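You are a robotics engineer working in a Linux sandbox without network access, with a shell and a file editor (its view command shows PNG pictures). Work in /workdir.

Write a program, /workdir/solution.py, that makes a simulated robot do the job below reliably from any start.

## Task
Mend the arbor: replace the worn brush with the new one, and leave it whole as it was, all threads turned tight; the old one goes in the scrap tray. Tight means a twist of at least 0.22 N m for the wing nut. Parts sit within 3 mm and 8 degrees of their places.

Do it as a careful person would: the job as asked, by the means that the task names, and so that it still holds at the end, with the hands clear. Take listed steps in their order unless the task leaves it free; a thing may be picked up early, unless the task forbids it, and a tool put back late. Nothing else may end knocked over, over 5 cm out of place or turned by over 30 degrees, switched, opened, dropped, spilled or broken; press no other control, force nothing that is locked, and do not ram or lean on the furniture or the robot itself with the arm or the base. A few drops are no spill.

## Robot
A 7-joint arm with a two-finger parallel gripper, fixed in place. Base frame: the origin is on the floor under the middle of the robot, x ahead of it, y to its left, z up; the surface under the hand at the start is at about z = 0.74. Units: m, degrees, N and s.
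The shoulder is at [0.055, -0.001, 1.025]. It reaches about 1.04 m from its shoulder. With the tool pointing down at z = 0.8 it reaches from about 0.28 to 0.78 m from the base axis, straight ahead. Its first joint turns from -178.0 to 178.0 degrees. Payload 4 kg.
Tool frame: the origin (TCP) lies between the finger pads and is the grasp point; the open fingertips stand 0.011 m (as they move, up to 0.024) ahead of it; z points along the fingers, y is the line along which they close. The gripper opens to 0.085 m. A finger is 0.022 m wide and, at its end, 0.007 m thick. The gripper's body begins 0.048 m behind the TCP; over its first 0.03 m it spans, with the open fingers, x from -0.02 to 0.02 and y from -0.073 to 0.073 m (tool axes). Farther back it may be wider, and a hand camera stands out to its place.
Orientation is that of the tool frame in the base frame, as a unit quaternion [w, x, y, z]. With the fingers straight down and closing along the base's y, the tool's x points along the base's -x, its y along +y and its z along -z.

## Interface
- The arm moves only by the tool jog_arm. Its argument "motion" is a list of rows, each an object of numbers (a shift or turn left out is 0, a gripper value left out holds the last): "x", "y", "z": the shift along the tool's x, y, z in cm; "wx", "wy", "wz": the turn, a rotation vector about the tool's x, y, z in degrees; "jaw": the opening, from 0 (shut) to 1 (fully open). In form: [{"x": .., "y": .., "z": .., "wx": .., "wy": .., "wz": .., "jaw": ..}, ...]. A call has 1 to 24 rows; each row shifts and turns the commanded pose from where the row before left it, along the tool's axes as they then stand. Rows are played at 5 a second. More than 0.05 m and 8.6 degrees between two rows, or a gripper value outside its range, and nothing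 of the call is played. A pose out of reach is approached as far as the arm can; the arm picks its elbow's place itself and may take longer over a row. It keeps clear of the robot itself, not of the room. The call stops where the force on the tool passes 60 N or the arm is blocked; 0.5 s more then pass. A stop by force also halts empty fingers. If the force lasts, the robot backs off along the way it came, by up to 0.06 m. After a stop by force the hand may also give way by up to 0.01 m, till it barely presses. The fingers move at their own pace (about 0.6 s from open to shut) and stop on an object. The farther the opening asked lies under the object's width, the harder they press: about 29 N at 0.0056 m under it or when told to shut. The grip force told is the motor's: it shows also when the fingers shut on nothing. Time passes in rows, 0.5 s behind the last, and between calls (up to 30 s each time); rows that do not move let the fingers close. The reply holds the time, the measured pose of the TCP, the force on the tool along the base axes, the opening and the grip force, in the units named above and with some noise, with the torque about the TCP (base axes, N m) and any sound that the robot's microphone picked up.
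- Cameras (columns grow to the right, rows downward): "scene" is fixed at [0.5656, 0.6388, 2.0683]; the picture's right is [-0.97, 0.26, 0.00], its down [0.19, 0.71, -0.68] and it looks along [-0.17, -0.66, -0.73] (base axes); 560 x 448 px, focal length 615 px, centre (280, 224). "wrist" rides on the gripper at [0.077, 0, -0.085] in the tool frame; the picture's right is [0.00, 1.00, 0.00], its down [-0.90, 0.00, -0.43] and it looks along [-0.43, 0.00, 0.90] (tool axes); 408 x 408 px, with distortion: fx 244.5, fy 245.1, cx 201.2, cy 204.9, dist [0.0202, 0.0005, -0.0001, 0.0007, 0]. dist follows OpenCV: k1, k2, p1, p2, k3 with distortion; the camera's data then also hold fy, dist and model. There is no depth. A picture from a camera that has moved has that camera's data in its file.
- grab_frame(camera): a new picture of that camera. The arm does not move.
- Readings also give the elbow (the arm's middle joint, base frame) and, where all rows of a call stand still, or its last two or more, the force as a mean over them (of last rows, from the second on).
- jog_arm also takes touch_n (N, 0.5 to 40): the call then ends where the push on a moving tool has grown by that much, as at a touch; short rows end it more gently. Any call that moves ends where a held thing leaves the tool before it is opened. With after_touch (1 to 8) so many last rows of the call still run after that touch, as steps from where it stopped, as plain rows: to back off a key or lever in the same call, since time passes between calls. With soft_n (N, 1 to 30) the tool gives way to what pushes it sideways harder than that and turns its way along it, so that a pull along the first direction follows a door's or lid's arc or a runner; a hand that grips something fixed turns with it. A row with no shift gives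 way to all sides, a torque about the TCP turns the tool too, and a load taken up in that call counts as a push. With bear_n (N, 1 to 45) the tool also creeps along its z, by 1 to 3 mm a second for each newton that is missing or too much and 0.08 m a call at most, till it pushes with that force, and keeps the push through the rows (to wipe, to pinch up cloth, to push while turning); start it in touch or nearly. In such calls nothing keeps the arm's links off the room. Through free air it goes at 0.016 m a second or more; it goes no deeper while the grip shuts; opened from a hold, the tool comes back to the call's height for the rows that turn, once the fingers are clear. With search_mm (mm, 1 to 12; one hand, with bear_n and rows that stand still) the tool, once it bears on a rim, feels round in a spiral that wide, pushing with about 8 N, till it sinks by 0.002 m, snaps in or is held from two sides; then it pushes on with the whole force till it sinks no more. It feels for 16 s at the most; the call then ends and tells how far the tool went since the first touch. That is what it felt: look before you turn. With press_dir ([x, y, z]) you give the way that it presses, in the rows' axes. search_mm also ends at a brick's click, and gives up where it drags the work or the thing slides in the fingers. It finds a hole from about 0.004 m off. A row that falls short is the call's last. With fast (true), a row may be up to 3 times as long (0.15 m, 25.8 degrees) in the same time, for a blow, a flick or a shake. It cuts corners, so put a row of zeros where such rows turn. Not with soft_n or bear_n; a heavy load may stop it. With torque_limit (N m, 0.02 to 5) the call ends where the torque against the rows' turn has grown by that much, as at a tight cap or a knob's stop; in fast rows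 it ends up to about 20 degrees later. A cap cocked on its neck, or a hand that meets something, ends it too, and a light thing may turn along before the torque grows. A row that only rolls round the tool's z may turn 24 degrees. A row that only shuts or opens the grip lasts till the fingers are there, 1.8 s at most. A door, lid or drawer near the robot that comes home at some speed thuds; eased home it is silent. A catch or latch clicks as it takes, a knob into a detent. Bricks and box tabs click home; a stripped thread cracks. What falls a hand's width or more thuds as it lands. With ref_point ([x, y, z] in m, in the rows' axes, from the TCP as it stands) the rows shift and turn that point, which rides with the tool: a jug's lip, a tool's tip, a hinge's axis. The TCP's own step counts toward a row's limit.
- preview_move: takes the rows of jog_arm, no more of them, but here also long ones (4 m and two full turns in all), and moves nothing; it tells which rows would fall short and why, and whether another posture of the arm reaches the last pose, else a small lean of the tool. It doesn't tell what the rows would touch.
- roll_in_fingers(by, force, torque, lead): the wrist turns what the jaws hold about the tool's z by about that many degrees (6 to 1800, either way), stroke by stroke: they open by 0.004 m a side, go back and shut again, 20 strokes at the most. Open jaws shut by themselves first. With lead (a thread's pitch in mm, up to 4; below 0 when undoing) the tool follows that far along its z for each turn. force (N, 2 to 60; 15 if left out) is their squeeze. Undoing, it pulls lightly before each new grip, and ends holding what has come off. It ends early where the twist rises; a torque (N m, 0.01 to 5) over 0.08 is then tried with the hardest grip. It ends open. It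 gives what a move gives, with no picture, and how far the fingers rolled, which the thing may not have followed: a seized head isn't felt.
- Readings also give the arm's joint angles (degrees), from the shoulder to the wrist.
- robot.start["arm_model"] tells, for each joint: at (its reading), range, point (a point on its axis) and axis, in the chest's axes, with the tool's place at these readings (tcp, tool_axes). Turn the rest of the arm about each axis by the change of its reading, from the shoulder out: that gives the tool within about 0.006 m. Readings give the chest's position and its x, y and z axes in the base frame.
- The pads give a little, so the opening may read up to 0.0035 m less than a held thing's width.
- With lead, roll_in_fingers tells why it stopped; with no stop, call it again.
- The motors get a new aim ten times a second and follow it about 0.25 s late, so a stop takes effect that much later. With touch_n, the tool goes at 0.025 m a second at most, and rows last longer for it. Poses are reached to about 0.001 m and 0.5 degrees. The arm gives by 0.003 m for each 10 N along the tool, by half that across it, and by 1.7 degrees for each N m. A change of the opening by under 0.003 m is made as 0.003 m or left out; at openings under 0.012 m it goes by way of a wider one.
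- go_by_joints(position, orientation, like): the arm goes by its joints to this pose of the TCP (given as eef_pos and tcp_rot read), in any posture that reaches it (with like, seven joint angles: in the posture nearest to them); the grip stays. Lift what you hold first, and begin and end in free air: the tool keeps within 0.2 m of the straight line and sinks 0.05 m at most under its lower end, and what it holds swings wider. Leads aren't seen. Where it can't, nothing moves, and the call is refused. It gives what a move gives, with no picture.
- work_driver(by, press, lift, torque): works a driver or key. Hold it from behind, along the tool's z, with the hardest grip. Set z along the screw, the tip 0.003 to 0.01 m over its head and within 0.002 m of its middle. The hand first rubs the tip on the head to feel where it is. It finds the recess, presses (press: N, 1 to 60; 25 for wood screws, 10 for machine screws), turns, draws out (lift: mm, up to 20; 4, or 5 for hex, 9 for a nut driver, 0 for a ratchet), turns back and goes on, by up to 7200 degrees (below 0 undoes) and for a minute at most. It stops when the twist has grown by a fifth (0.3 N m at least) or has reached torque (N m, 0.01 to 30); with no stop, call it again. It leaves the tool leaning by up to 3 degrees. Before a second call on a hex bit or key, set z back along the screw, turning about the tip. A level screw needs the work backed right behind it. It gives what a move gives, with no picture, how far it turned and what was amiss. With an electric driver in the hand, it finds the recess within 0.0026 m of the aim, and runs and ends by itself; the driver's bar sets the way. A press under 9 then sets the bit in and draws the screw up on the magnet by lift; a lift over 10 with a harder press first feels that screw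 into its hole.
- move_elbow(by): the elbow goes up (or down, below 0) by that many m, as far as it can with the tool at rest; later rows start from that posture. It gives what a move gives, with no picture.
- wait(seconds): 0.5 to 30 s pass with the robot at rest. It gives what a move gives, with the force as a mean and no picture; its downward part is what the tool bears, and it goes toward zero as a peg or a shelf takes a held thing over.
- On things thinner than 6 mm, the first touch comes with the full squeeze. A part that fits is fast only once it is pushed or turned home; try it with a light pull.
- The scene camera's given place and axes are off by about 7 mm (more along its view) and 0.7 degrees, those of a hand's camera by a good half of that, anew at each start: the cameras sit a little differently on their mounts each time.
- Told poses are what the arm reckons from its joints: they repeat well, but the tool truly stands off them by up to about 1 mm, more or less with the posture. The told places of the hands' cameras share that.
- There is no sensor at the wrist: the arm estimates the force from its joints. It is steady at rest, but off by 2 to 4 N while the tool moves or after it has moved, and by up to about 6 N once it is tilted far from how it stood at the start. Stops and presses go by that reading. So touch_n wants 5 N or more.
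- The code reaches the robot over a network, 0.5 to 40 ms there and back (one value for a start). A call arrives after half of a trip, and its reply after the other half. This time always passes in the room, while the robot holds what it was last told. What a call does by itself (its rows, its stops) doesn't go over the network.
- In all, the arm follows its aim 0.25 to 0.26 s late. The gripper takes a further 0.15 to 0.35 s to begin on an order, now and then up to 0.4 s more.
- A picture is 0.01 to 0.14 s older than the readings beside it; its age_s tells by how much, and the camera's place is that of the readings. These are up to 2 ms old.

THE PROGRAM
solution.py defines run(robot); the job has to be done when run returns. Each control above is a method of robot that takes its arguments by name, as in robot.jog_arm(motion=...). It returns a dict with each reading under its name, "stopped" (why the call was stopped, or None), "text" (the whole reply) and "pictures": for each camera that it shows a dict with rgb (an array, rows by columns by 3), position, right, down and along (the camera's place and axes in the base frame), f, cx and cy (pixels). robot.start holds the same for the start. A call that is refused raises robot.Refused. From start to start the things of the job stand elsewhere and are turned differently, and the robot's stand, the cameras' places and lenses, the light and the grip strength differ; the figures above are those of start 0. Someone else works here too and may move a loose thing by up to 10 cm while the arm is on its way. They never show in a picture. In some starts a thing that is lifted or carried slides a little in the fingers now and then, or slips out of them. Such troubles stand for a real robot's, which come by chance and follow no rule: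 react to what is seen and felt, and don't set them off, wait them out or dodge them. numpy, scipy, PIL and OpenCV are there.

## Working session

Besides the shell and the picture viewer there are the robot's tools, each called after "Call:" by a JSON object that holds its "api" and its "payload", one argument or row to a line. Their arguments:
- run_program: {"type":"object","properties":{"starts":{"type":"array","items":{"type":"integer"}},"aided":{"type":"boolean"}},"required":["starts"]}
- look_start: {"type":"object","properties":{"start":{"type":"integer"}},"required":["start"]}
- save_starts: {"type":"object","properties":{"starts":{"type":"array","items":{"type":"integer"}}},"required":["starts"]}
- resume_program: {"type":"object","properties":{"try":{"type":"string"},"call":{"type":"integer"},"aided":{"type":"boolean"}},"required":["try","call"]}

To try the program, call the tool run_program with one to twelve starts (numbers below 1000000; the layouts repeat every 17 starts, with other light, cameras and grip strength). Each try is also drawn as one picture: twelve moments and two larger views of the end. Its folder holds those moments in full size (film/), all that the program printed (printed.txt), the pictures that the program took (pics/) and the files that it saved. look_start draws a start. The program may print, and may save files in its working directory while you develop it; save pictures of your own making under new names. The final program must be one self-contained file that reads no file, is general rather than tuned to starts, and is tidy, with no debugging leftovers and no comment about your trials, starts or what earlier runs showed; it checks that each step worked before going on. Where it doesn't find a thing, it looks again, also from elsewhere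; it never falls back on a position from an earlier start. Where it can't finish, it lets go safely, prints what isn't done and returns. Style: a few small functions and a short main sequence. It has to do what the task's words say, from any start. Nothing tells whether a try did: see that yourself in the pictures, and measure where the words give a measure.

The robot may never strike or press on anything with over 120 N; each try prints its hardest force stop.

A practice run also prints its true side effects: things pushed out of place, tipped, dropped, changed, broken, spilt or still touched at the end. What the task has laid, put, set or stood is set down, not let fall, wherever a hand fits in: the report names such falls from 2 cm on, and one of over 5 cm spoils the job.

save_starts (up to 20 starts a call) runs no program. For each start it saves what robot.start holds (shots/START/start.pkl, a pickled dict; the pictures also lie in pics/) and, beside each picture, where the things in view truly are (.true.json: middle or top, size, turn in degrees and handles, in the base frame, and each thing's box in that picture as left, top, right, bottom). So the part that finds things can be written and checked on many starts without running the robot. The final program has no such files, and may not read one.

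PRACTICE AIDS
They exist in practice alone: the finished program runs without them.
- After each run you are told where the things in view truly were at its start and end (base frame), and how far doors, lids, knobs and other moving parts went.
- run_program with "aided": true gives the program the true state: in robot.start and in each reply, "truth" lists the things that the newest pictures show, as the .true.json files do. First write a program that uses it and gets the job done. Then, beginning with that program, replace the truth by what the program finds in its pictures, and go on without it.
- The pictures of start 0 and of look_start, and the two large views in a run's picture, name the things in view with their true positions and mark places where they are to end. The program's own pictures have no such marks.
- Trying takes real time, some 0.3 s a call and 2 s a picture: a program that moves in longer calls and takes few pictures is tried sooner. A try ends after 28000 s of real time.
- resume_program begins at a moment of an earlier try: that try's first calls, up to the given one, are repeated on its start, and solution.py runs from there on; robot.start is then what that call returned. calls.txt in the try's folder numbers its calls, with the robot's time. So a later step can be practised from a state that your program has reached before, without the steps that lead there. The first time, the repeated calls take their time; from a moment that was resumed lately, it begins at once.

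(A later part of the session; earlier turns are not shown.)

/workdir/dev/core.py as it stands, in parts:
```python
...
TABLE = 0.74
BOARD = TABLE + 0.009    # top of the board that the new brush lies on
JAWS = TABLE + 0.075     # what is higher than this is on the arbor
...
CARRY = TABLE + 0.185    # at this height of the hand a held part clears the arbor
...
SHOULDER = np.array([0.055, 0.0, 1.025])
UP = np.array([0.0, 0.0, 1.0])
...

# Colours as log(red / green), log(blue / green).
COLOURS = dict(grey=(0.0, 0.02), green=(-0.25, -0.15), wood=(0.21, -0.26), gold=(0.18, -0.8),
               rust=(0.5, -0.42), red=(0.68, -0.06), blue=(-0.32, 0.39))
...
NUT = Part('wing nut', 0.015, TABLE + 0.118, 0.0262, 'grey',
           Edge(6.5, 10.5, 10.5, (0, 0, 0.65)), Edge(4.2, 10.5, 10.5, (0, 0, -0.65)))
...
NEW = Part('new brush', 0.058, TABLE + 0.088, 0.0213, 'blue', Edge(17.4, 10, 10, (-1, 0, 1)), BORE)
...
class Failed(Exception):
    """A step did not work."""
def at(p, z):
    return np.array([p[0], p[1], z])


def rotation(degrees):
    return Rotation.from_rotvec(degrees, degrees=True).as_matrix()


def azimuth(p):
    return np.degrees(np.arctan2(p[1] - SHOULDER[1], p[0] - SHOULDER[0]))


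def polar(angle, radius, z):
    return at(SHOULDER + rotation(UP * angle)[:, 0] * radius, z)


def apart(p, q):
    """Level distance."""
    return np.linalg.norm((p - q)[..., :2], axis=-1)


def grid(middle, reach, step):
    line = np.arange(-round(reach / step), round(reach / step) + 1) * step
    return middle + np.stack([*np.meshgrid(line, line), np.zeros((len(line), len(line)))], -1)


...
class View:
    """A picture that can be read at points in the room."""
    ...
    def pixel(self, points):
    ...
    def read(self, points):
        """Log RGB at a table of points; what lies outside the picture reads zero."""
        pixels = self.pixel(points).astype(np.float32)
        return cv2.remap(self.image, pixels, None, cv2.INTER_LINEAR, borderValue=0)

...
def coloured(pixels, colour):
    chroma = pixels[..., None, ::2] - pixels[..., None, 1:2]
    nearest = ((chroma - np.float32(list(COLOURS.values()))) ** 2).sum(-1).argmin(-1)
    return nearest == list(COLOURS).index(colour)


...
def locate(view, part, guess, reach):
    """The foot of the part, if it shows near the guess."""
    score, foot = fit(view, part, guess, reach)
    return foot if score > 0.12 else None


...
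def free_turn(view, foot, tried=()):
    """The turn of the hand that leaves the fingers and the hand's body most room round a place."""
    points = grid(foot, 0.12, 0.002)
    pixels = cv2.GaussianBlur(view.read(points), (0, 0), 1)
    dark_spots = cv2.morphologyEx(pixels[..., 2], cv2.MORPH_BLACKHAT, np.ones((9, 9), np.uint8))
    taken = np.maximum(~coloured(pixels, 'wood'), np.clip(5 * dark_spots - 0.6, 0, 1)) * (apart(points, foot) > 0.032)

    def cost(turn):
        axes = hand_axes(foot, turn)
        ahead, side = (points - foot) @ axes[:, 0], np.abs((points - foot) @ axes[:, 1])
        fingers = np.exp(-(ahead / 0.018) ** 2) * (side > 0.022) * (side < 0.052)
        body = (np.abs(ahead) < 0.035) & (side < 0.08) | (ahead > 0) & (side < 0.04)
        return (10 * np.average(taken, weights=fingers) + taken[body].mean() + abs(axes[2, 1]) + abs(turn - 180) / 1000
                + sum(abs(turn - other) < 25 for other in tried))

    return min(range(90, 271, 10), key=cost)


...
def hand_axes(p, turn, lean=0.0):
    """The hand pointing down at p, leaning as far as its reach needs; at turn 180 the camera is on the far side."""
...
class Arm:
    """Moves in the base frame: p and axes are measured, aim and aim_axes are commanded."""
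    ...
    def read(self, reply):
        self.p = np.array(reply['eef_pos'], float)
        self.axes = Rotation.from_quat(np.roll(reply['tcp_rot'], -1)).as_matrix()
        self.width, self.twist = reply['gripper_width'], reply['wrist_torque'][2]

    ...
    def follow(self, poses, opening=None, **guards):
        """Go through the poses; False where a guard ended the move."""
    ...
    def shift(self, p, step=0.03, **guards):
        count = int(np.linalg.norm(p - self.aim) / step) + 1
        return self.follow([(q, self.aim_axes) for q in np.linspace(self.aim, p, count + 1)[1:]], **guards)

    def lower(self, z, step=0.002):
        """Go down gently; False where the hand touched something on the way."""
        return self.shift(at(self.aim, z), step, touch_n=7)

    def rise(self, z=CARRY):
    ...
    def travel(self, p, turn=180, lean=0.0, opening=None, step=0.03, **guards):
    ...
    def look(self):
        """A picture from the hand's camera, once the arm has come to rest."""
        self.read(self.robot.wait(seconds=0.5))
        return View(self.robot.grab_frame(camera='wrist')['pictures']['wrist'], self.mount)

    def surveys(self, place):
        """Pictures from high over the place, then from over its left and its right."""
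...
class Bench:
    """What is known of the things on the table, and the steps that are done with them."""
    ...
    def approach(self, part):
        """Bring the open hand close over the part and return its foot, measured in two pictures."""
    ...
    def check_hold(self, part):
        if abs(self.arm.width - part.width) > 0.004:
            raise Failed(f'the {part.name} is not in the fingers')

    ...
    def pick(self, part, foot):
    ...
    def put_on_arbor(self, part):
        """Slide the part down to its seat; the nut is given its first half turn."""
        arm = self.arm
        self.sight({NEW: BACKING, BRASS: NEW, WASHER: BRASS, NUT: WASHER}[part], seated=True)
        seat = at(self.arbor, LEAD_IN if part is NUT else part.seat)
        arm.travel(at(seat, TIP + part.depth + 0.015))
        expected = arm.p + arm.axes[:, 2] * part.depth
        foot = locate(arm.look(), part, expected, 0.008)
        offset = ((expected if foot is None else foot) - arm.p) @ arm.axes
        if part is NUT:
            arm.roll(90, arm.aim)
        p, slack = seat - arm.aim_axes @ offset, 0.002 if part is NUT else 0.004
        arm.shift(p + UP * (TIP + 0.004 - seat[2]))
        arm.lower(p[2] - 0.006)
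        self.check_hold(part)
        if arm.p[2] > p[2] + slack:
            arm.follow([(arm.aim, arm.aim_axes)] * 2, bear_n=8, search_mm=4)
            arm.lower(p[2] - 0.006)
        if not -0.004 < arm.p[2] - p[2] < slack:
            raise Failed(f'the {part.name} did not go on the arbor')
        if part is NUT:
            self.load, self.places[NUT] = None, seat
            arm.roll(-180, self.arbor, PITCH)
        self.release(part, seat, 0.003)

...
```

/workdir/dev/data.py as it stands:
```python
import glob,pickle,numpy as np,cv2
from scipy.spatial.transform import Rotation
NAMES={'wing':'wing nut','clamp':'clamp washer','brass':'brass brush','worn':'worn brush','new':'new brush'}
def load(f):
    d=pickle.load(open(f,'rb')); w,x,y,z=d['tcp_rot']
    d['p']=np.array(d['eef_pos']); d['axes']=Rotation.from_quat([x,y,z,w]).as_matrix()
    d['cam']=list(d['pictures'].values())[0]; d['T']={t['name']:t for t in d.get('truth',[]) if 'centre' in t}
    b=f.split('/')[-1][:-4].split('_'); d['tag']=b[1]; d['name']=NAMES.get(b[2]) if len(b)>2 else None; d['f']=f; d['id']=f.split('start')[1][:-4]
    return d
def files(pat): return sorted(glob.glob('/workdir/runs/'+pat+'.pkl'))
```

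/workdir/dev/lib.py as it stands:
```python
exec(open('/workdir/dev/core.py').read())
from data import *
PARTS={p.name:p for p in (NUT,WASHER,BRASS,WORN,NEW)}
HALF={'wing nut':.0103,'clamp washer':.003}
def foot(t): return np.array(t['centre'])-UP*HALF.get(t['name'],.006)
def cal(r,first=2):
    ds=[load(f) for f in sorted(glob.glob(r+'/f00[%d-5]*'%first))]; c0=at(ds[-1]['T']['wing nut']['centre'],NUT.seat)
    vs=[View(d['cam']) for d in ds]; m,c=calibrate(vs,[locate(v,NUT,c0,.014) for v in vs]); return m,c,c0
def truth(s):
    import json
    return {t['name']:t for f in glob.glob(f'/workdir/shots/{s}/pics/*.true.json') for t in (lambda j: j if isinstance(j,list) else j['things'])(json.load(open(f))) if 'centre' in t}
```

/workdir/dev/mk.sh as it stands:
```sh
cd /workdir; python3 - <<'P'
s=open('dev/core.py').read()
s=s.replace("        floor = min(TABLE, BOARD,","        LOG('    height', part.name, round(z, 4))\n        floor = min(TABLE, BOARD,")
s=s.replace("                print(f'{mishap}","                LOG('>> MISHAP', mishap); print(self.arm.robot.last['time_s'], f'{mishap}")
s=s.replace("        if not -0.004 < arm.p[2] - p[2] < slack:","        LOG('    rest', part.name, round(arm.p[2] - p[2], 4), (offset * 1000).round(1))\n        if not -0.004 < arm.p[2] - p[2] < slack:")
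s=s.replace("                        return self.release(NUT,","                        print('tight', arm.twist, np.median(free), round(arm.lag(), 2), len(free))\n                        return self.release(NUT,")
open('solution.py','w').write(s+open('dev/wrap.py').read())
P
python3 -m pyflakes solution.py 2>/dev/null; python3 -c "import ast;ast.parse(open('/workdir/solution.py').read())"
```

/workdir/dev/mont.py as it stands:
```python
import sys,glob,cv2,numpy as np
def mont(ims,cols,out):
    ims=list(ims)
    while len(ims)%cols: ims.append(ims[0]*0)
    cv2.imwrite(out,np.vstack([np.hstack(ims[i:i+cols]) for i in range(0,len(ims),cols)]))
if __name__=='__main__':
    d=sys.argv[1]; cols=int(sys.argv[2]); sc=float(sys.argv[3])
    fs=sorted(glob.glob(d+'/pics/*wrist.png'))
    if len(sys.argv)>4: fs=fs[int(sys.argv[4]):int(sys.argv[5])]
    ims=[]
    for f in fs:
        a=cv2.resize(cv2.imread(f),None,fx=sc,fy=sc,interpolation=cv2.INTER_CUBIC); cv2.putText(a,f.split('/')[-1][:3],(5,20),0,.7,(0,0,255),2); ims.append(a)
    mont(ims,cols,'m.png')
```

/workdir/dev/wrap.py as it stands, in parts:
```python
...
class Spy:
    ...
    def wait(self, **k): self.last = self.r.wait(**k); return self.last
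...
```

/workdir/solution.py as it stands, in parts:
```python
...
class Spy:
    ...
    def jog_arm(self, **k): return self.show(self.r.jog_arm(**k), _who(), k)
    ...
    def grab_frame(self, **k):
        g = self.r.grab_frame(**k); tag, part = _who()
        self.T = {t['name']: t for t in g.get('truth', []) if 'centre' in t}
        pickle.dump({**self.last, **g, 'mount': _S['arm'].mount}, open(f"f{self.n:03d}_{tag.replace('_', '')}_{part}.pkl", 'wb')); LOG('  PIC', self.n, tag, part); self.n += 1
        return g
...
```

View /workdir/m.png

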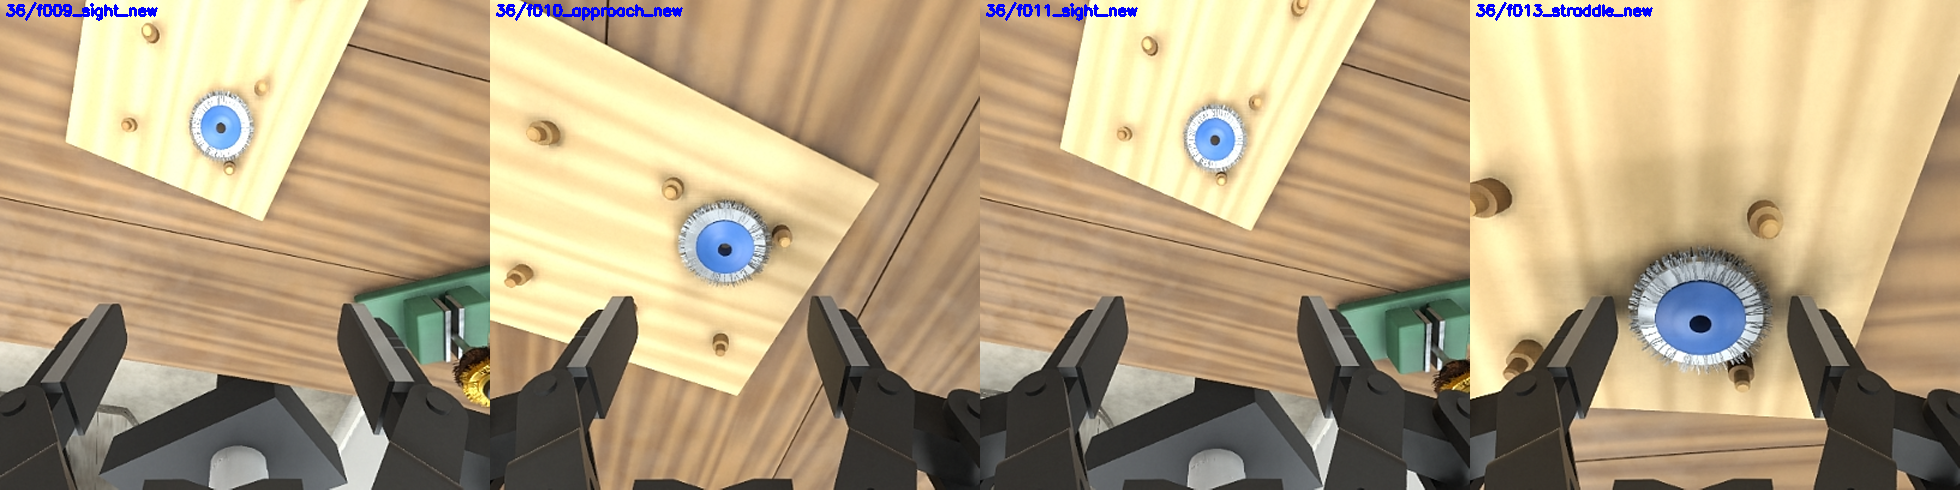

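```bash
cd /workdir/dev; cat > t20.py <<'P'
from lib import *
from mont import mont
import sys
def taken_old(view,foot):
    points = grid(foot, 0.12, 0.002)
    pixels = cv2.GaussianBlur(view.read(points), (0, 0), 1)
    dark_spots = cv2.morphologyEx(pixels[..., 2], cv2.MORPH_BLACKHAT, np.ones((9, 9), np.uint8))
    return np.maximum(~coloured(pixels, 'wood'), np.clip(5 * dark_spots - 0.6, 0, 1)) * (apart(points, foot) > 0.032)
ims=[]
fs=sorted(glob.glob('/workdir/runs/018_*/f0*.pkl'))
for a,b in zip(fs,fs[1:]):
    if '_sight_new' not in a or '_approach_new' not in b: continue
    d=load(a); t=foot(d['T']['new brush'])
    if t[2]<.745: continue
    v=View(d['cam'],d['mount']); x=at(locate(v,NEW,t,.01),t[2]); turn=free_turn(v,x)
    im=np.clip(np.exp(v.read(grid(x,.12,.001)))-12,0,255).astype(np.uint8)[...,::-1].copy()
    a2=cv2.cvtColor(cv2.resize(np.uint8(taken_old(v,x)*255),(241,241)),cv2.COLOR_GRAY2BGR)
    ax=hand_axes(x,turn)
    for sg in 1,-1: cv2.polylines(im,[np.int32([(120+(ax[:2,0]*i+ax[:2,1]*j*sg)) for i,j in((-11,35),(11,35),(11,43),(-11,43))])],True,(0,0,255),1)
    cv2.putText(im,d['id'][:7]+' %d'%turn,(2,12),0,.45,(255,0,0),1); ims+=[im,a2]
mont(ims,8,'/workdir/m.png')
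P
python3 t20.py
```

```text
(no output)
```

View /workdir/m.png

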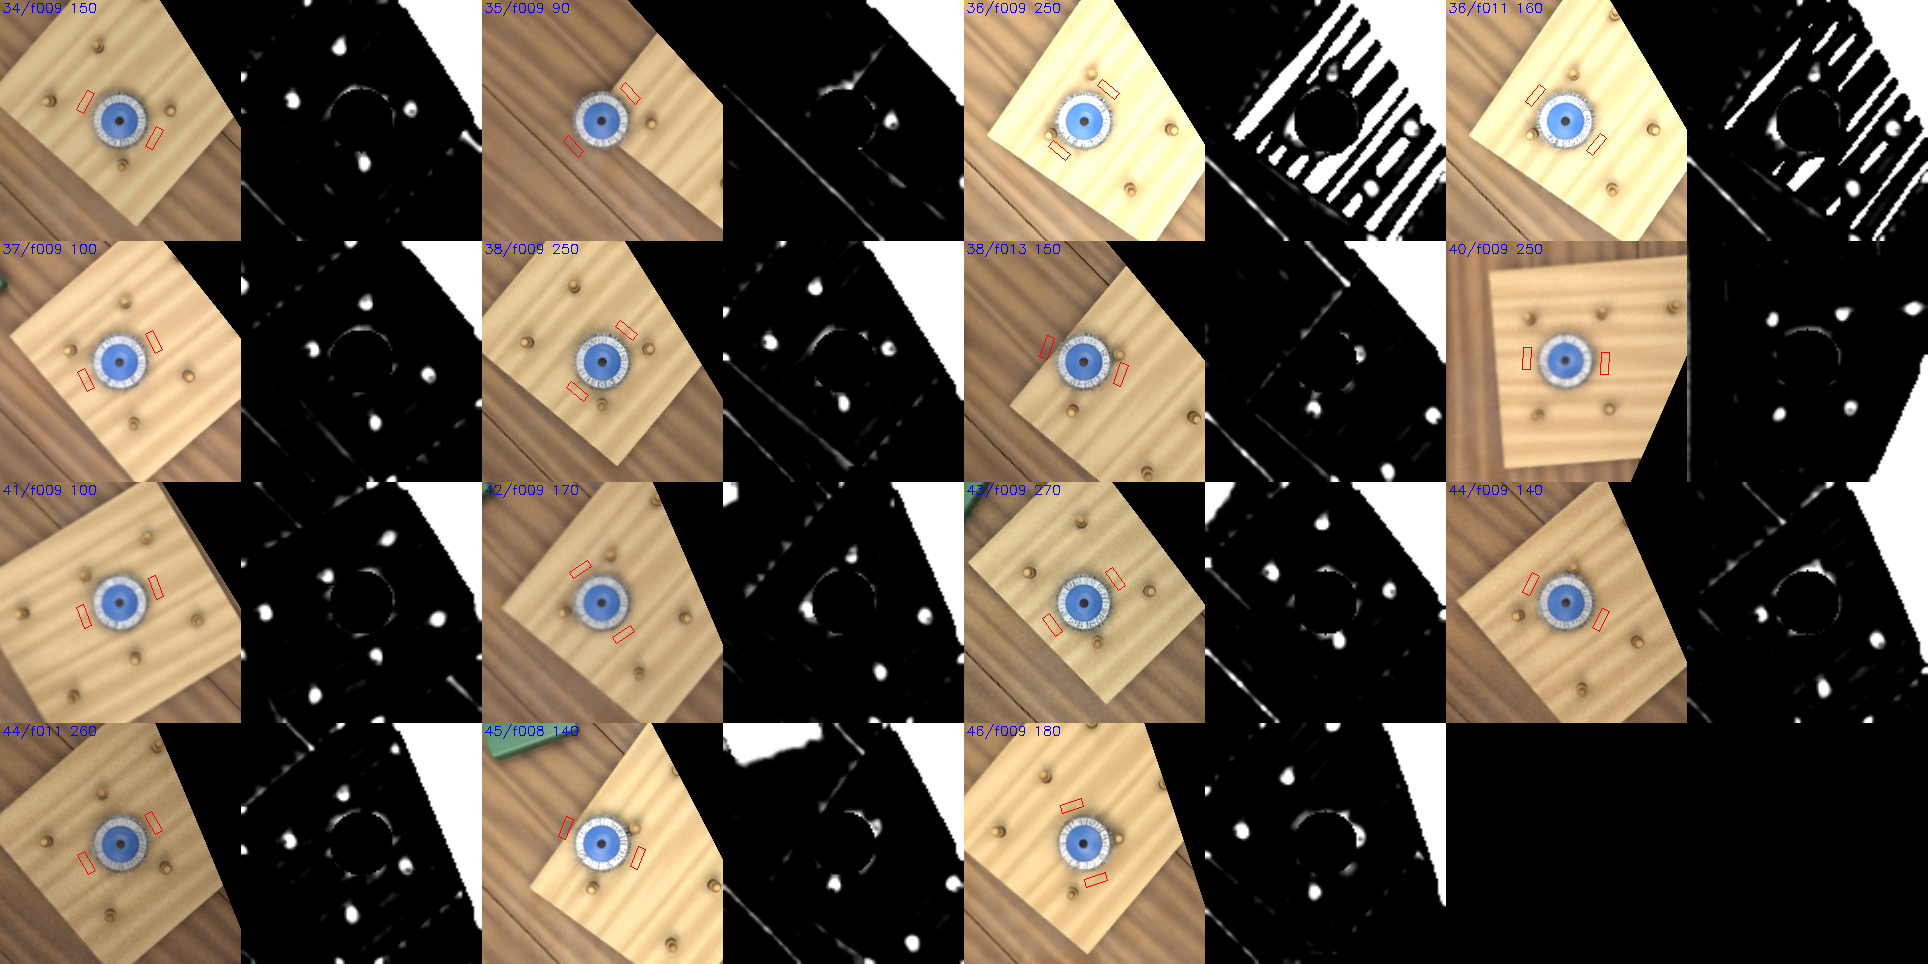

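```bash
cd /workdir; python3 - <<'P'
s=open('dev/core.py').read()
def rep(a,b):
    global s
    assert s.count(a)==1,(a,s.count(a))
    s=s.replace(a,b)
rep("""    taken = np.maximum(~coloured(pixels, 'wood'), np.clip(5 * dark_spots - 0.6, 0, 1)) * (apart(points, foot) > 0.032)
""","""    bare = coloured(pixels, 'wood') | (pixels[..., 0] > GLARE)
    taken = np.maximum(~bare, np.clip(5 * dark_spots - 0.6, 0, 1)) * (apart(points, foot) > 0.032)
""")
rep("""# Colours as log(red / green), log(blue / green).
""","""# Colours as log(red / green), log(blue / green); a pixel brighter than GLARE has no true colour.
GLARE = 5.53
""")
rep("""        self.read(self.robot.wait(seconds=0.5))
""","""        self.read(self.robot.wait(seconds=0.5))
        if np.linalg.norm(self.p - self.aim) > 0.002:
            self.aim, self.aim_axes = self.p, self.axes
""")
rep("""    def lower(self, z, step=0.002):
        \"\"\"Go down gently; False where the hand touched something on the way.\"\"\"
        return self.shift(at(self.aim, z), step, touch_n=7)
""","""    def lower(self, z, step=0.002, force=7):
        \"\"\"Go down gently; False where the hand touched something on the way.\"\"\"
        return self.shift(at(self.aim, z), step, touch_n=force)
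""")
a=s.index("        p, slack = seat - arm.aim_axes @ offset"); b=s.index("        if part is NUT:\n            self.load, self.places[NUT]")
s=s[:a]+'''        p, slack = seat - arm.aim_axes @ offset, 0.002 if part is NUT else 0.007
        arm.shift(at(p, arm.aim[2]))
        for _ in range(3):
            arm.lower(p[2] - 0.012, force=11)
            self.check_hold(part)
            if arm.p[2] < p[2] + slack:
                break
            arm.follow([(arm.aim, arm.aim_axes)] * 2, bear_n=8, search_mm=4)
        if not -0.006 < arm.p[2] - p[2] < slack:
            raise Failed(f'the {part.name} did not go on the arbor')
'''+s[b:]
open('dev/core.py','w').write(s)
P
sed -i 's/-0.004 < arm.p/-0.006 < arm.p/g' dev/mk.sh; grep -n "pick wing\|set_down wing" runs/018_start35/log.txt | head -4 | cut -c1-120; awk '$2>205 && $2<235' runs/018_start35/calls.txt | head -30
```

```text
128:219.7 pick wing [0.3988, -0.53, 0.9399] F [-1.6, -2.3, -1.7] Tz -0.02 w 0.0156 j7 85.5 ['touch_n']  
129:222.8 set_down wing [0.231, -0.5106, 0.9257] F [1.3, -1.0, 0.5] Tz 0.14 w 0.0156 j7 5.7   
130:224.3 set_down wing [0.2308, -0.5102, 0.8066] F [-1.0, -1.5, -0.7] Tz 0.17 w 0.0156 j7 7.3   
131:226.2 set_down wing [0.231, -0.5102, 0.7744] F [0.9, -0.7, 1.4] Tz 0.27 w 0.0156 j7 7.8 ['touch_n']  
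120 205.1 s jog_arm
121 205.8 s jog_arm
122 206.5 s jog_arm
123 207.8 s jog_arm
124 211.3 s jog_arm
125 212.9 s jog_arm
126 216.5 s jog_arm
127 217.2 s jog_arm
128 219.7 s jog_arm
129 222.8 s jog_arm
130 224.3 s jog_arm
131 226.2 s jog_arm
132 228.3 s jog_arm
133 229.6 s jog_arm
134 230.6 s jog_arm
135 231.6 s wait
136 231.6 s grab_frame
137 232.9 s jog_arm
138 234.9 s jog_arm
```

```bash
cd /workdir; cat > dev/ex10.py <<'P'

import pickle
def run(robot):
    arm = Arm(robot); arm.mount = np.array([-0.53, -0.81, 0.44, -0.03, -0.06, -0.02]); arm.shut = True
    bench = Bench(arm); bench.arbor = np.array([.4, -.53, NUT.seat])
    rng = np.random.default_rng(SEED)
    home = np.array([0.24, -0.40, CARRY])
    for n in range(8):
        a = rng.uniform(0, 360); way = rotation(UP * a)[:, 0]
        arm.travel(home - way * 0.07, 180 + rng.uniform(-60, 60))
        step = (way * 3) @ arm.aim_axes
        rows = [dict(x=step[0], y=step[1], z=step[2]) for _ in range(5)]; rows[0]['jaw'] = 0.3
        r = robot.jog_arm(motion=rows); arm.read(r); arm.aim, arm.aim_axes = arm.p, arm.axes
        robot.wait(seconds=2)
        arm.travel(polar(azimuth(home), apart(home, SHOULDER) - 0.05, CARRY + 0.03)); robot.wait(seconds=.5)
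        g = robot.grab_frame(camera='wrist'); T = {t['name']: t for t in g['truth'] if 'centre' in t}
        t = T.get('wing nut'); print(n, t and (t['centre'], t['tilt'], t['yaw']))
        pickle.dump({**r, **g, 'mount': arm.mount}, open(f'f{n:03d}_drop_wing.pkl', 'wb'))
        if t is None or t['tilt'] > 10: print(t); return
        bench.places[NUT] = at(t['centre'], TABLE)
        bench.pick(NUT, bench.approach(NUT))
P
(cat dev/core.py; echo "SEED=1"; cat dev/ex10.py) > solution.py
```

```text
(no output)
```

Call:
{"api": "resume_program", "payload": {
  "try": "018_start35",
  "call": 128,
  "aided": true
}}

```text
start 35: the program ran to its end; ended at 229 s after 6 calls; force stops 0; side effects: none; picture: runs/019_start35/film.png
truly, at the start (base frame, m): arbor vise middle [0.393, -0.533, 0.804], turned -160.0 degrees; new brush middle [0.387, -0.31, 0.755], turned 11.0 degrees; brass brush middle [0.4, -0.53, 0.846], turned -160.0 degrees; clamp washer middle [0.4, -0.53, 0.855], turned -160.0 degrees; wing nut middle [0.4, -0.53, 0.868], turned -160.0 degrees; worn brush middle [0.4, -0.53, 0.834], turned -160.0 degrees; scrap tray top [0.156, -0.645, 0.744], turned -150.0 degrees; peg board middle [0.519, -0.331, 0.752], turned -141.0 degrees
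truly, at the end (base frame, m): arbor vise middle [0.393, -0.533, 0.804], turned -160.0 degrees; new brush middle [0.288, -0.43, 0.746], turned 33.0 degrees; brass brush middle [0.4, -0.53, 0.846], turned -160.0 degrees; clamp washer middle [0.4, -0.53, 0.855], turned -160.0 degrees; wing nut middle [0.262, -0.41, 0.749], turned -113.0 degrees; worn brush middle [0.4, -0.53, 0.834], turned -160.0 degrees; scrap tray top [0.156, -0.645, 0.744], turned -150.0 degrees; scrap tray middle [0.156, -0.645, 0.757], turned -150.0 degrees; peg board middle [0.519, -0.331, 0.752], turned -141.0 degrees
0 ([0.262, -0.41, 0.749], 82, -113.0)
{'name': 'wing nut', 'centre': [0.262, -0.41, 0.749], 'size': [0.039, 0.016, 0.021], 'yaw': -113.0, 'tilt': 82, 'foot_top_z': [0.733, 0.765]}
```

```bash
cd /workdir; sed -i 's/0.24, -0.40/0.15, -0.42/' dev/ex10.py; (cat dev/core.py; echo "SEED=2"; cat dev/ex10.py) > solution.py
```

```text
(no output)
```

Call:
{"api": "resume_program", "payload": {
  "try": "018_start35",
  "call": 128,
  "aided": true
}}

```text
start 35: the program ran to its end; ended at 405 s after 126 calls; force stops 0; side effects: none; picture: runs/020_start35/film.png
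truly, at the start (base frame, m): arbor vise middle [0.393, -0.533, 0.804], turned -160.0 degrees; new brush middle [0.387, -0.31, 0.755], turned 11.0 degrees; brass brush middle [0.4, -0.53, 0.846], turned -160.0 degrees; clamp washer middle [0.4, -0.53, 0.855], turned -160.0 degrees; wing nut middle [0.4, -0.53, 0.868], turned -160.0 degrees; worn brush middle [0.4, -0.53, 0.834], turned -160.0 degrees; scrap tray top [0.156, -0.645, 0.744], turned -150.0 degrees; peg board middle [0.519, -0.331, 0.752], turned -141.0 degrees
truly, at the end (base frame, m): arbor vise middle [0.393, -0.533, 0.804], turned -160.0 degrees; new brush middle [0.288, -0.43, 0.746], turned 34.0 degrees; brass brush middle [0.4, -0.53, 0.846], turned -160.0 degrees; clamp washer middle [0.4, -0.53, 0.855], turned -160.0 degrees; wing nut middle [0.094, -0.455, 0.747], turned 15.0 degrees; worn brush middle [0.4, -0.53, 0.834], turned -160.0 degrees; scrap tray top [0.156, -0.645, 0.744], turned -150.0 degrees; scrap tray middle [0.156, -0.645, 0.757], turned -150.0 degrees; peg board middle [0.519, -0.331, 0.752], turned -141.0 degrees
0 ([0.15, -0.434, 0.75], 0, 104.0)
1 ([0.159, -0.448, 0.75], 0, 52.0)
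2 ([0.152, -0.42, 0.75], 0, 148.0)
3 ([0.141, -0.442, 0.75], 0, 52.0)
4 ([0.156, -0.449, 0.75], 0, 123.0)
5 ([0.17, -0.415, 0.75], 0, 73.0)
6 ([0.094, -0.455, 0.747], 122, 15.0)
{'name': 'wing nut', 'centre': [0.094, -0.455, 0.747], 'size': [0.039, 0.016, 0.021], 'yaw': 15.0, 'tilt': 122, 'foot_top_z': [0.735, 0.759]}
```

```bash
cd /workdir/dev; cat > t21.py <<'P'
from lib import *
from mont import mont
import sys
ims=[]
for pat in sys.argv[1:]:
  for f in files(pat):
    d=load(f); v=View(d['cam'],d['mount']); t=d['T']['wing nut']; c=v.pixel(np.array(t['centre'])); S=6; R=40
    M=np.float32([[S,0,-(c[0]-R)*S],[0,S,-(c[1]-R)*S]])
    im=cv2.warpAffine(d['cam']['rgb'][...,::-1],M,(2*R*S,2*R*S),flags=cv2.INTER_CUBIC)
    cv2.putText(im,d['id'][:7]+' tilt %d'%t['tilt'],(2,14),0,.5,(255,255,255),1); ims.append(im)
mont(ims,4,'/workdir/m.png')
P
python3 t21.py '019_start35/f000*' '020_start35/f00[056]*'
```

```text
(no output)
```

View /workdir/m.png

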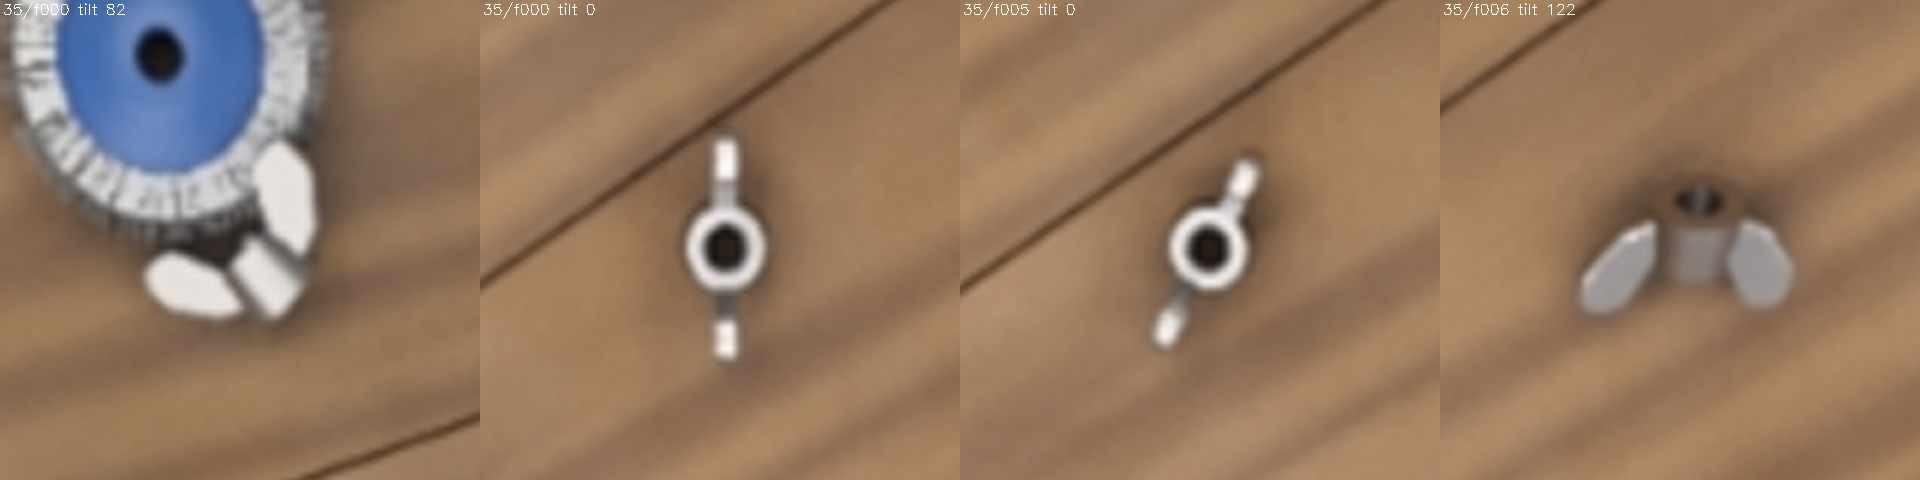

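```bash
cd /workdir; sh dev/mk.sh; grep -c LOG solution.py
```

```text
9
```

Call:
{"api": "run_program", "payload": {
  "starts": [47,48,49,50,51,52,53,54,55,57,58,59],
  "aided": true
}}

```text
start 47: the program ran to its end; ended at 700 s after 455 calls; force stops 0; side effects: none; picture: runs/021_start47/film.png
truly, at the start (base frame, m): arbor vise middle [0.548, 0.011, 0.804], turned -57.0 degrees; new brush middle [0.616, 0.224, 0.757], turned -23.0 degrees; brass brush middle [0.543, 0.018, 0.846], turned -57.0 degrees; clamp washer middle [0.543, 0.018, 0.855], turned -57.0 degrees; wing nut middle [0.543, 0.018, 0.868], turned -57.0 degrees; worn brush middle [0.543, 0.018, 0.834], turned -57.0 degrees; scrap tray top [0.493, -0.195, 0.744], turned -68.0 degrees; peg board middle [0.573, 0.263, 0.752], turned -86.0 degrees; scrap tray middle [0.493, -0.195, 0.757], turned -68.0 degrees
truly, at the end (base frame, m): arbor vise middle [0.548, 0.011, 0.804], turned -57.0 degrees; new brush middle [0.544, 0.018, 0.834], turned -32.0 degrees; brass brush middle [0.544, 0.018, 0.846], turned 34.0 degrees; clamp washer middle [0.544, 0.018, 0.855], turned -74.0 degrees; wing nut middle [0.543, 0.018, 0.868], turned -152.0 degrees; worn brush middle [0.492, -0.193, 0.75], turned -36.0 degrees; scrap tray top [0.493, -0.195, 0.744], turned -68.0 degrees; leaflet middle [0.802, 0.015, 0.873], turned -90.0 degrees; scrap tray middle [0.493, -0.195, 0.757], turned -68.0 degrees; peg board middle [0.573, 0.263, 0.752], turned -86.0 degrees
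215.6 the wing nut did not come along; 7 attempts left
455.9 the clamp washer has moved; 7 attempts left
479.3 the clamp washer did not come along; 6 attempts left
tight 0.7 -0.07 1.46 13
The new brush is on the arbor, the wing nut is tight and the worn brush is in the scrap tray.
time 700.4 mount [ 1.25 -2.07 -4.1   0.18 -0.12 -0.07]

start 48: the program ran to its end; ended at 654 s after 411 calls; force stops 0; side effects: none; picture: runs/021_start48/film.png
truly, at the start (base frame, m): arbor vise middle [0.523, -0.445, 0.804], turned -105.0 degrees; new brush middle [0.599, -0.302, 0.757], turned 64.0 degrees; brass brush middle [0.525, -0.437, 0.846], turned -105.0 degrees; clamp washer middle [0.525, -0.437, 0.855], turned -105.0 degrees; wing nut middle [0.525, -0.437, 0.868], turned -105.0 degrees; worn brush middle [0.525, -0.437, 0.834], turned -105.0 degrees; scrap tray top [0.34, -0.615, 0.744], turned -150.0 degrees
truly, at the end (base frame, m): arbor vise middle [0.523, -0.445, 0.804], turned -105.0 degrees; new brush middle [0.526, -0.437, 0.834], turned -49.0 degrees; brass brush middle [0.525, -0.437, 0.846], turned -103.0 degrees; clamp washer middle [0.525, -0.437, 0.855], turned -115.0 degrees; wing nut middle [0.525, -0.437, 0.868], turned 14.0 degrees; worn brush middle [0.34, -0.614, 0.75], turned -123.0 degrees; scrap tray top [0.34, -0.615, 0.744], turned -150.0 degrees; leaflet middle [0.719, -0.627, 0.873], turned -135.0 degrees; peg board middle [0.716, -0.293, 0.752], turned -128.0 degrees; scrap tray middle [0.34, -0.615, 0.757], turned -150.0 degrees
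tight 0.77 0.07 1.42 13
The new brush is on the arbor, the wing nut is tight and the worn brush is in the scrap tray.
time 653.8 mount [-2.69  0.75  4.34 -0.06  0.    0.03]

start 49: the program ran to its end; ended at 670 s after 439 calls; force stops 0; side effects: none; picture: runs/021_start49/film.png
truly, at the start (base frame, m): arbor vise middle [0.384, -0.166, 0.804], turned -25.0 degrees; new brush middle [0.599, 0.006, 0.755], turned 157.0 degrees; brass brush middle [0.376, -0.162, 0.846], turned -25.0 degrees; clamp washer middle [0.376, -0.162, 0.855], turned -25.0 degrees; wing nut middle [0.376, -0.162, 0.868], turned -25.0 degrees; worn brush middle [0.376, -0.162, 0.834], turned -25.0 degrees; scrap tray top [0.469, -0.36, 0.744], turned -86.0 degrees
truly, at the end (base frame, m): arbor vise middle [0.384, -0.166, 0.804], turned -25.0 degrees; new brush middle [0.376, -0.162, 0.834], turned 32.0 degrees; brass brush middle [0.376, -0.162, 0.846], turned -16.0 degrees; clamp washer middle [0.377, -0.163, 0.855], turned 13.0 degrees; wing nut middle [0.376, -0.162, 0.868], turned 60.0 degrees; worn brush middle [0.467, -0.36, 0.75], turned 14.0 degrees; scrap tray top [0.469, -0.36, 0.744], turned -86.0 degrees; scrap tray middle [0.469, -0.36, 0.757], turned -86.0 degrees; peg board middle [0.565, 0.098, 0.752], turned -92.0 degrees
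truly, parts that move: card tray right outer wall turns from 90 (shut) to 0 (open) degrees: 0 at the start, 0 to 0 on the way, 0 at the end; card tray right inner wall turns from 90 (shut) to 0 (open) degrees: -0 at the start, -0 to -0 on the way, -0 at the end
338.3 the new brush has moved; 7 attempts left
452.5 the arm was stopped in row 4: the held thing left the tool; the commanded pose is now the measured one; 7 attempts left
tight 0.63 -0.03 1.26 13
The new brush is on the arbor, the wing nut is tight and the worn brush is in the scrap tray.
time 669.9 mount [ 0.03  5.03 -5.97  0.01 -0.07 -0.04]

start 50: the program ran to its end; ended at 718 s after 449 calls; force stops 0; side effects: none; picture: runs/021_start50/film.png
truly, at the start (base frame, m): arbor vise middle [0.394, -0.583, 0.804], turned -174.0 degrees; new brush middle [0.56, -0.391, 0.755], turned -125.0 degrees; brass brush middle [0.402, -0.582, 0.846], turned -174.0 degrees; clamp washer middle [0.402, -0.582, 0.855], turned -174.0 degrees; wing nut middle [0.402, -0.582, 0.868], turned -174.0 degrees; worn brush middle [0.402, -0.582, 0.834], turned -174.0 degrees; scrap tray top [0.162, -0.699, 0.744], turned -169.0 degrees
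truly, at the end (base frame, m): arbor vise middle [0.394, -0.583, 0.804], turned -174.0 degrees; new brush middle [0.402, -0.581, 0.834], turned -67.0 degrees; brass brush middle [0.402, -0.581, 0.846], turned -119.0 degrees; clamp washer middle [0.402, -0.581, 0.855], turned -66.0 degrees; wing nut middle [0.402, -0.582, 0.868], turned -157.0 degrees; worn brush middle [0.163, -0.699, 0.75], turned 159.0 degrees; scrap tray top [0.162, -0.699, 0.744], turned -169.0 degrees; leaflet middle [0.545, -0.727, 0.873], turned -135.0 degrees; peg board middle [0.542, -0.393, 0.752], turned -136.0 degrees; scrap tray middle [0.162, -0.699, 0.757], turned -169.0 degrees
456.8 the clamp washer did not come along; 7 attempts left
486.1 the arm was stopped in row 9: the held thing left the tool; the commanded pose is now the measured one; 6 attempts left
tight 0.73 -0.02 2.14 13
The new brush is on the arbor, the wing nut is tight and the worn brush is in the scrap tray.
time 718.1 mount [ 1.93 -0.91 -1.57  0.04 -0.22 -0.11]

start 51: the program ran to its end; ended at 641 s after 410 calls; force stops 0; side effects: none; picture: runs/021_start51/film.png
truly, at the start (base frame, m): arbor vise middle [0.399, -0.517, 0.804], turned -98.0 degrees; new brush middle [0.515, -0.287, 0.755], turned -153.0 degrees; brass brush middle [0.4, -0.509, 0.846], turned -98.0 degrees; clamp washer middle [0.4, -0.509, 0.855], turned -98.0 degrees; wing nut middle [0.4, -0.509, 0.868], turned -98.0 degrees; worn brush middle [0.4, -0.509, 0.834], turned -98.0 degrees; scrap tray top [0.144, -0.613, 0.744], turned -150.0 degrees
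truly, at the end (base frame, m): arbor vise middle [0.399, -0.517, 0.804], turned -98.0 degrees; new brush middle [0.4, -0.51, 0.834], turned 123.0 degrees; brass brush middle [0.4, -0.509, 0.846], turned -19.0 degrees; clamp washer middle [0.4, -0.509, 0.855], turned -96.0 degrees; wing nut middle [0.4, -0.509, 0.868], turned -10.0 degrees; worn brush middle [0.144, -0.613, 0.75], turned -102.0 degrees; scrap tray top [0.144, -0.613, 0.744], turned -150.0 degrees; leaflet middle [0.542, -0.662, 0.873], turned -135.0 degrees; peg board middle [0.529, -0.328, 0.752], turned -139.0 degrees; scrap tray middle [0.144, -0.613, 0.757], turned -150.0 degrees
tight 0.66 -0.02 1.9 12
The new brush is on the arbor, the wing nut is tight and the worn brush is in the scrap tray.
time 641.2 mount [ 1.26 -0.53  0.06 -0.02  0.26  0.08]

start 52: the program ran to its end; ended at 699 s after 448 calls; force stops 0; side effects: none; picture: runs/021_start52/film.png
truly, at the start (base frame, m): arbor vise middle [0.393, -0.533, 0.804], turned -160.0 degrees; new brush middle [0.387, -0.31, 0.755], turned 11.0 degrees; brass brush middle [0.4, -0.53, 0.846], turned -160.0 degrees; clamp washer middle [0.4, -0.53, 0.855], turned -160.0 degrees; wing nut middle [0.4, -0.53, 0.868], turned -160.0 degrees; worn brush middle [0.4, -0.53, 0.834], turned -160.0 degrees; scrap tray top [0.156, -0.645, 0.744], turned -150.0 degrees
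truly, at the end (base frame, m): arbor vise middle [0.393, -0.533, 0.804], turned -160.0 degrees; new brush middle [0.4, -0.531, 0.834], turned 67.0 degrees; brass brush middle [0.401, -0.531, 0.846], turned -137.0 degrees; clamp washer middle [0.401, -0.531, 0.855], turned 144.0 degrees; wing nut middle [0.4, -0.531, 0.868], turned -143.0 degrees; worn brush middle [0.155, -0.646, 0.75], turned -162.0 degrees; scrap tray top [0.156, -0.645, 0.744], turned -150.0 degrees; leaflet middle [0.611, -0.589, 0.873], turned -135.0 degrees; peg board middle [0.519, -0.331, 0.752], turned -141.0 degrees; scrap tray middle [0.156, -0.645, 0.757], turned -150.0 degrees
448.6 the clamp washer has moved; 7 attempts left
471.8 the clamp washer did not come along; 6 attempts left
tight 0.9 0.165 1.38 14
The new brush is on the arbor, the wing nut is tight and the worn brush is in the scrap tray.
time 699.3 mount [ 1.64  2.25 -3.06 -0.01 -0.13 -0.08]

start 53: the program ran to its end; ended at 650 s after 408 calls; force stops 0; side effects: none; picture: runs/021_start53/film.png
truly, at the start (base frame, m): arbor vise middle [0.198, -0.373, 0.804], turned -106.0 degrees; new brush middle [0.505, -0.269, 0.755], turned 93.0 degrees; brass brush middle [0.2, -0.365, 0.846], turned -106.0 degrees; clamp washer middle [0.2, -0.365, 0.855], turned -106.0 degrees; wing nut middle [0.2, -0.365, 0.868], turned -106.0 degrees; worn brush middle [0.2, -0.365, 0.834], turned -106.0 degrees; scrap tray top [0.261, -0.555, 0.744], turned -118.0 degrees; scrap tray middle [0.261, -0.555, 0.757], turned -118.0 degrees
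truly, at the end (base frame, m): arbor vise middle [0.198, -0.373, 0.804], turned -106.0 degrees; new brush middle [0.2, -0.364, 0.834], turned 30.0 degrees; brass brush middle [0.2, -0.365, 0.846], turned -46.0 degrees; clamp washer middle [0.2, -0.365, 0.855], turned -55.0 degrees; wing nut middle [0.2, -0.365, 0.868], turned 10.0 degrees; worn brush middle [0.261, -0.555, 0.75], turned -64.0 degrees; scrap tray top [0.261, -0.555, 0.744], turned -118.0 degrees; scrap tray middle [0.261, -0.555, 0.757], turned -118.0 degrees
tight 0.58 -0.03 1.34 12
The new brush is on the arbor, the wing nut is tight and the worn brush is in the scrap tray.
time 650.2 mount [ 0.04 -2.8   1.63  0.04  0.09  0.04]

start 54: the program ran to its end; ended at 678 s after 423 calls; force stops 0; side effects: none; picture: runs/021_start54/film.png
truly, at the start (base frame, m): arbor vise middle [0.255, -0.451, 0.804], turned -127.0 degrees; new brush middle [0.46, -0.326, 0.755], turned 102.0 degrees; brass brush middle [0.26, -0.445, 0.846], turned -127.0 degrees; clamp washer middle [0.26, -0.445, 0.855], turned -127.0 degrees; wing nut middle [0.26, -0.445, 0.868], turned -127.0 degrees; worn brush middle [0.26, -0.445, 0.834], turned -127.0 degrees; scrap tray top [0.114, -0.611, 0.744], turned -120.0 degrees; peg board middle [0.496, -0.349, 0.752], turned -131.0 degrees
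truly, at the end (base frame, m): arbor vise middle [0.256, -0.452, 0.804], turned -127.0 degrees; new brush middle [0.261, -0.446, 0.834], turned 166.0 degrees; brass brush middle [0.26, -0.445, 0.846], turned -125.0 degrees; clamp washer middle [0.26, -0.446, 0.855], turned -125.0 degrees; wing nut middle [0.26, -0.445, 0.868], turned 165.0 degrees; worn brush middle [0.114, -0.611, 0.75], turned -90.0 degrees; scrap tray top [0.114, -0.611, 0.744], turned -120.0 degrees; scrap tray middle [0.114, -0.611, 0.757], turned -120.0 degrees; leaflet middle [0.497, -0.677, 0.873], turned -134.0 degrees; peg board middle [0.496, -0.349, 0.752], turned -131.0 degrees
tight 0.63 0.0 1.85 13
The new brush is on the arbor, the wing nut is tight and the worn brush is in the scrap tray.
time 677.8 mount [ 0.03  0.11 -0.17  0.02 -0.28 -0.1 ]

start 55: the program ran to its end; ended at 667 s after 418 calls; force stops 0; side effects: none; picture: runs/021_start55/film.png
truly, at the start (base frame, m): arbor vise middle [0.272, -0.406, 0.804], turned -145.0 degrees; new brush middle [0.559, -0.298, 0.755], turned 40.0 degrees; brass brush middle [0.279, -0.401, 0.846], turned -145.0 degrees; clamp washer middle [0.279, -0.401, 0.855], turned -145.0 degrees; wing nut middle [0.279, -0.401, 0.868], turned -145.0 degrees; worn brush middle [0.279, -0.401, 0.834], turned -145.0 degrees; scrap tray top [0.197, -0.636, 0.744], turned -148.0 degrees; scrap tray middle [0.197, -0.636, 0.757], turned -148.0 degrees
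truly, at the end (base frame, m): arbor vise middle [0.272, -0.406, 0.804], turned -144.0 degrees; new brush middle [0.278, -0.401, 0.834], turned -103.0 degrees; brass brush middle [0.278, -0.401, 0.846], turned -142.0 degrees; clamp washer middle [0.278, -0.401, 0.855], turned 162.0 degrees; wing nut middle [0.279, -0.401, 0.868], turned -9.0 degrees; worn brush middle [0.197, -0.636, 0.75], turned -142.0 degrees; scrap tray top [0.197, -0.636, 0.744], turned -148.0 degrees; scrap tray middle [0.197, -0.636, 0.757], turned -148.0 degrees; peg board middle [0.568, -0.342, 0.752], turned -140.0 degrees
truly, parts that move: card tray right inner wall turns from 90 (shut) to 0 (open) degrees: -0 at the start, -0 to -0 on the way, -0 at the end; card tray right outer wall turns from 90 (shut) to 0 (open) degrees: 0 at the start, 0 to 0 on the way, 0 at the end
64.9 the arm was stopped in row 13: the held thing left the tool; the commanded pose is now the measured one; 7 attempts left
tight 0.86 0.09 2.27 13
The new brush is on the arbor, the wing nut is tight and the worn brush is in the scrap tray.
time 666.7 mount [ 1.4   1.38 -2.77  0.09  0.14  0.04]

start 57: the program ran to its end; ended at 659 s after 416 calls; force stops 0; side effects: none; picture: runs/021_start57/film.png
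truly, at the start (base frame, m): arbor vise middle [0.575, -0.037, 0.804], turned -67.0 degrees; new brush middle [0.508, 0.2, 0.755], turned -42.0 degrees; brass brush middle [0.572, -0.03, 0.846], turned -67.0 degrees; clamp washer middle [0.572, -0.03, 0.855], turned -67.0 degrees; wing nut middle [0.572, -0.03, 0.868], turned -67.0 degrees; worn brush middle [0.572, -0.03, 0.834], turned -67.0 degrees; scrap tray top [0.479, -0.257, 0.744], turned -59.0 degrees; peg board middle [0.547, 0.2, 0.752], turned -94.0 degrees
truly, at the end (base frame, m): arbor vise middle [0.575, -0.037, 0.804], turned -67.0 degrees; new brush middle [0.572, -0.03, 0.834], turned -150.0 degrees; brass brush middle [0.572, -0.029, 0.846], turned 23.0 degrees; clamp washer middle [0.573, -0.03, 0.855], turned -70.0 degrees; wing nut middle [0.572, -0.03, 0.868], turned 46.0 degrees; worn brush middle [0.478, -0.259, 0.75], turned -33.0 degrees; scrap tray top [0.479, -0.257, 0.744], turned -59.0 degrees; leaflet middle [0.787, -0.144, 0.873], turned -89.0 degrees; peg board middle [0.547, 0.2, 0.752], turned -94.0 degrees; scrap tray middle [0.479, -0.257, 0.757], turned -59.0 degrees
tight 0.64 -0.02 1.12 11
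The new brush is on the arbor, the wing nut is tight and the worn brush is in the scrap tray.
time 658.8 mount [ 0.96  1.15  4.7  -0.22  0.1   0.03]

start 58: the program ran to its end; ended at 771 s after 487 calls; force stops 0; side effects: none; picture: runs/021_start58/film.png
truly, at the start (base frame, m): arbor vise middle [0.371, -0.5, 0.804], turned -175.0 degrees; new brush middle [0.562, -0.319, 0.755], turned 79.0 degrees; brass brush middle [0.379, -0.499, 0.846], turned -175.0 degrees; clamp washer middle [0.379, -0.499, 0.855], turned -175.0 degrees; wing nut middle [0.379, -0.499, 0.868], turned -175.0 degrees; worn brush middle [0.379, -0.499, 0.834], turned -175.0 degrees; scrap tray top [0.176, -0.573, 0.744], turned -135.0 degrees; scrap tray middle [0.176, -0.573, 0.757], turned -135.0 degrees
truly, at the end (base frame, m): arbor vise middle [0.371, -0.5, 0.804], turned -175.0 degrees; new brush middle [0.379, -0.499, 0.834], turned -46.0 degrees; brass brush middle [0.379, -0.499, 0.846], turned 146.0 degrees; clamp washer middle [0.379, -0.498, 0.855], turned 148.0 degrees; wing nut middle [0.379, -0.499, 0.868], turned 176.0 degrees; worn brush middle [0.176, -0.574, 0.75], turned -163.0 degrees; scrap tray top [0.176, -0.573, 0.744], turned -135.0 degrees; leaflet middle [0.542, -0.662, 0.873], turned -135.0 degrees; scrap tray middle [0.176, -0.573, 0.757], turned -135.0 degrees; peg board middle [0.552, -0.304, 0.752], turned -122.0 degrees
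57.7 the new brush did not come along; 7 attempts left
468.0 the brass brush did not go on the arbor; 7 attempts left
475.3 something is in the way under the brass brush; 6 attempts left
483.5 something is in the way under the brass brush; 5 attempts left
491.6 something is in the way under the brass brush; 4 attempts left
517.2 the brass brush has moved; 3 attempts left
tight 0.88 0.16 1.49 12
The new brush is on the arbor, the wing nut is tight and the worn brush is in the scrap tray.
time 771.1 mount [ 0.4   3.42  2.11 -0.27  0.5   0.13]

start 59: the program ran to its end; ended at 678 s after 428 calls; force stops 0; side effects: none; picture: runs/021_start59/film.png
truly, at the start (base frame, m): arbor vise middle [0.43, -0.413, 0.804], turned -121.0 degrees; new brush middle [0.625, -0.245, 0.755], turned 127.0 degrees; brass brush middle [0.434, -0.406, 0.846], turned -121.0 degrees; clamp washer middle [0.434, -0.406, 0.855], turned -121.0 degrees; wing nut middle [0.434, -0.406, 0.868], turned -121.0 degrees; worn brush middle [0.434, -0.406, 0.834], turned -121.0 degrees; scrap tray top [0.25, -0.536, 0.744], turned -137.0 degrees; scrap tray middle [0.25, -0.536, 0.757], turned -137.0 degrees
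truly, at the end (base frame, m): arbor vise middle [0.43, -0.413, 0.804], turned -120.0 degrees; new brush middle [0.434, -0.406, 0.834], turned 93.0 degrees; brass brush middle [0.435, -0.406, 0.846], turned -125.0 degrees; clamp washer middle [0.435, -0.406, 0.855], turned -122.0 degrees; wing nut middle [0.434, -0.406, 0.868], turned 10.0 degrees; worn brush middle [0.25, -0.536, 0.75], turned -121.0 degrees; scrap tray top [0.25, -0.536, 0.744], turned -137.0 degrees; scrap tray middle [0.25, -0.536, 0.757], turned -137.0 degrees; leaflet middle [0.614, -0.654, 0.873], turned -135.0 degrees; peg board middle [0.67, -0.261, 0.752], turned -141.0 degrees
395.4 the brass brush has moved; 7 attempts left
tight 0.73 0.11 1.58 13
The new brush is on the arbor, the wing nut is tight and the worn brush is in the scrap tray.
time 678.3 mount [ 0.6   0.94 -7.21  0.07 -0.14 -0.07]
```

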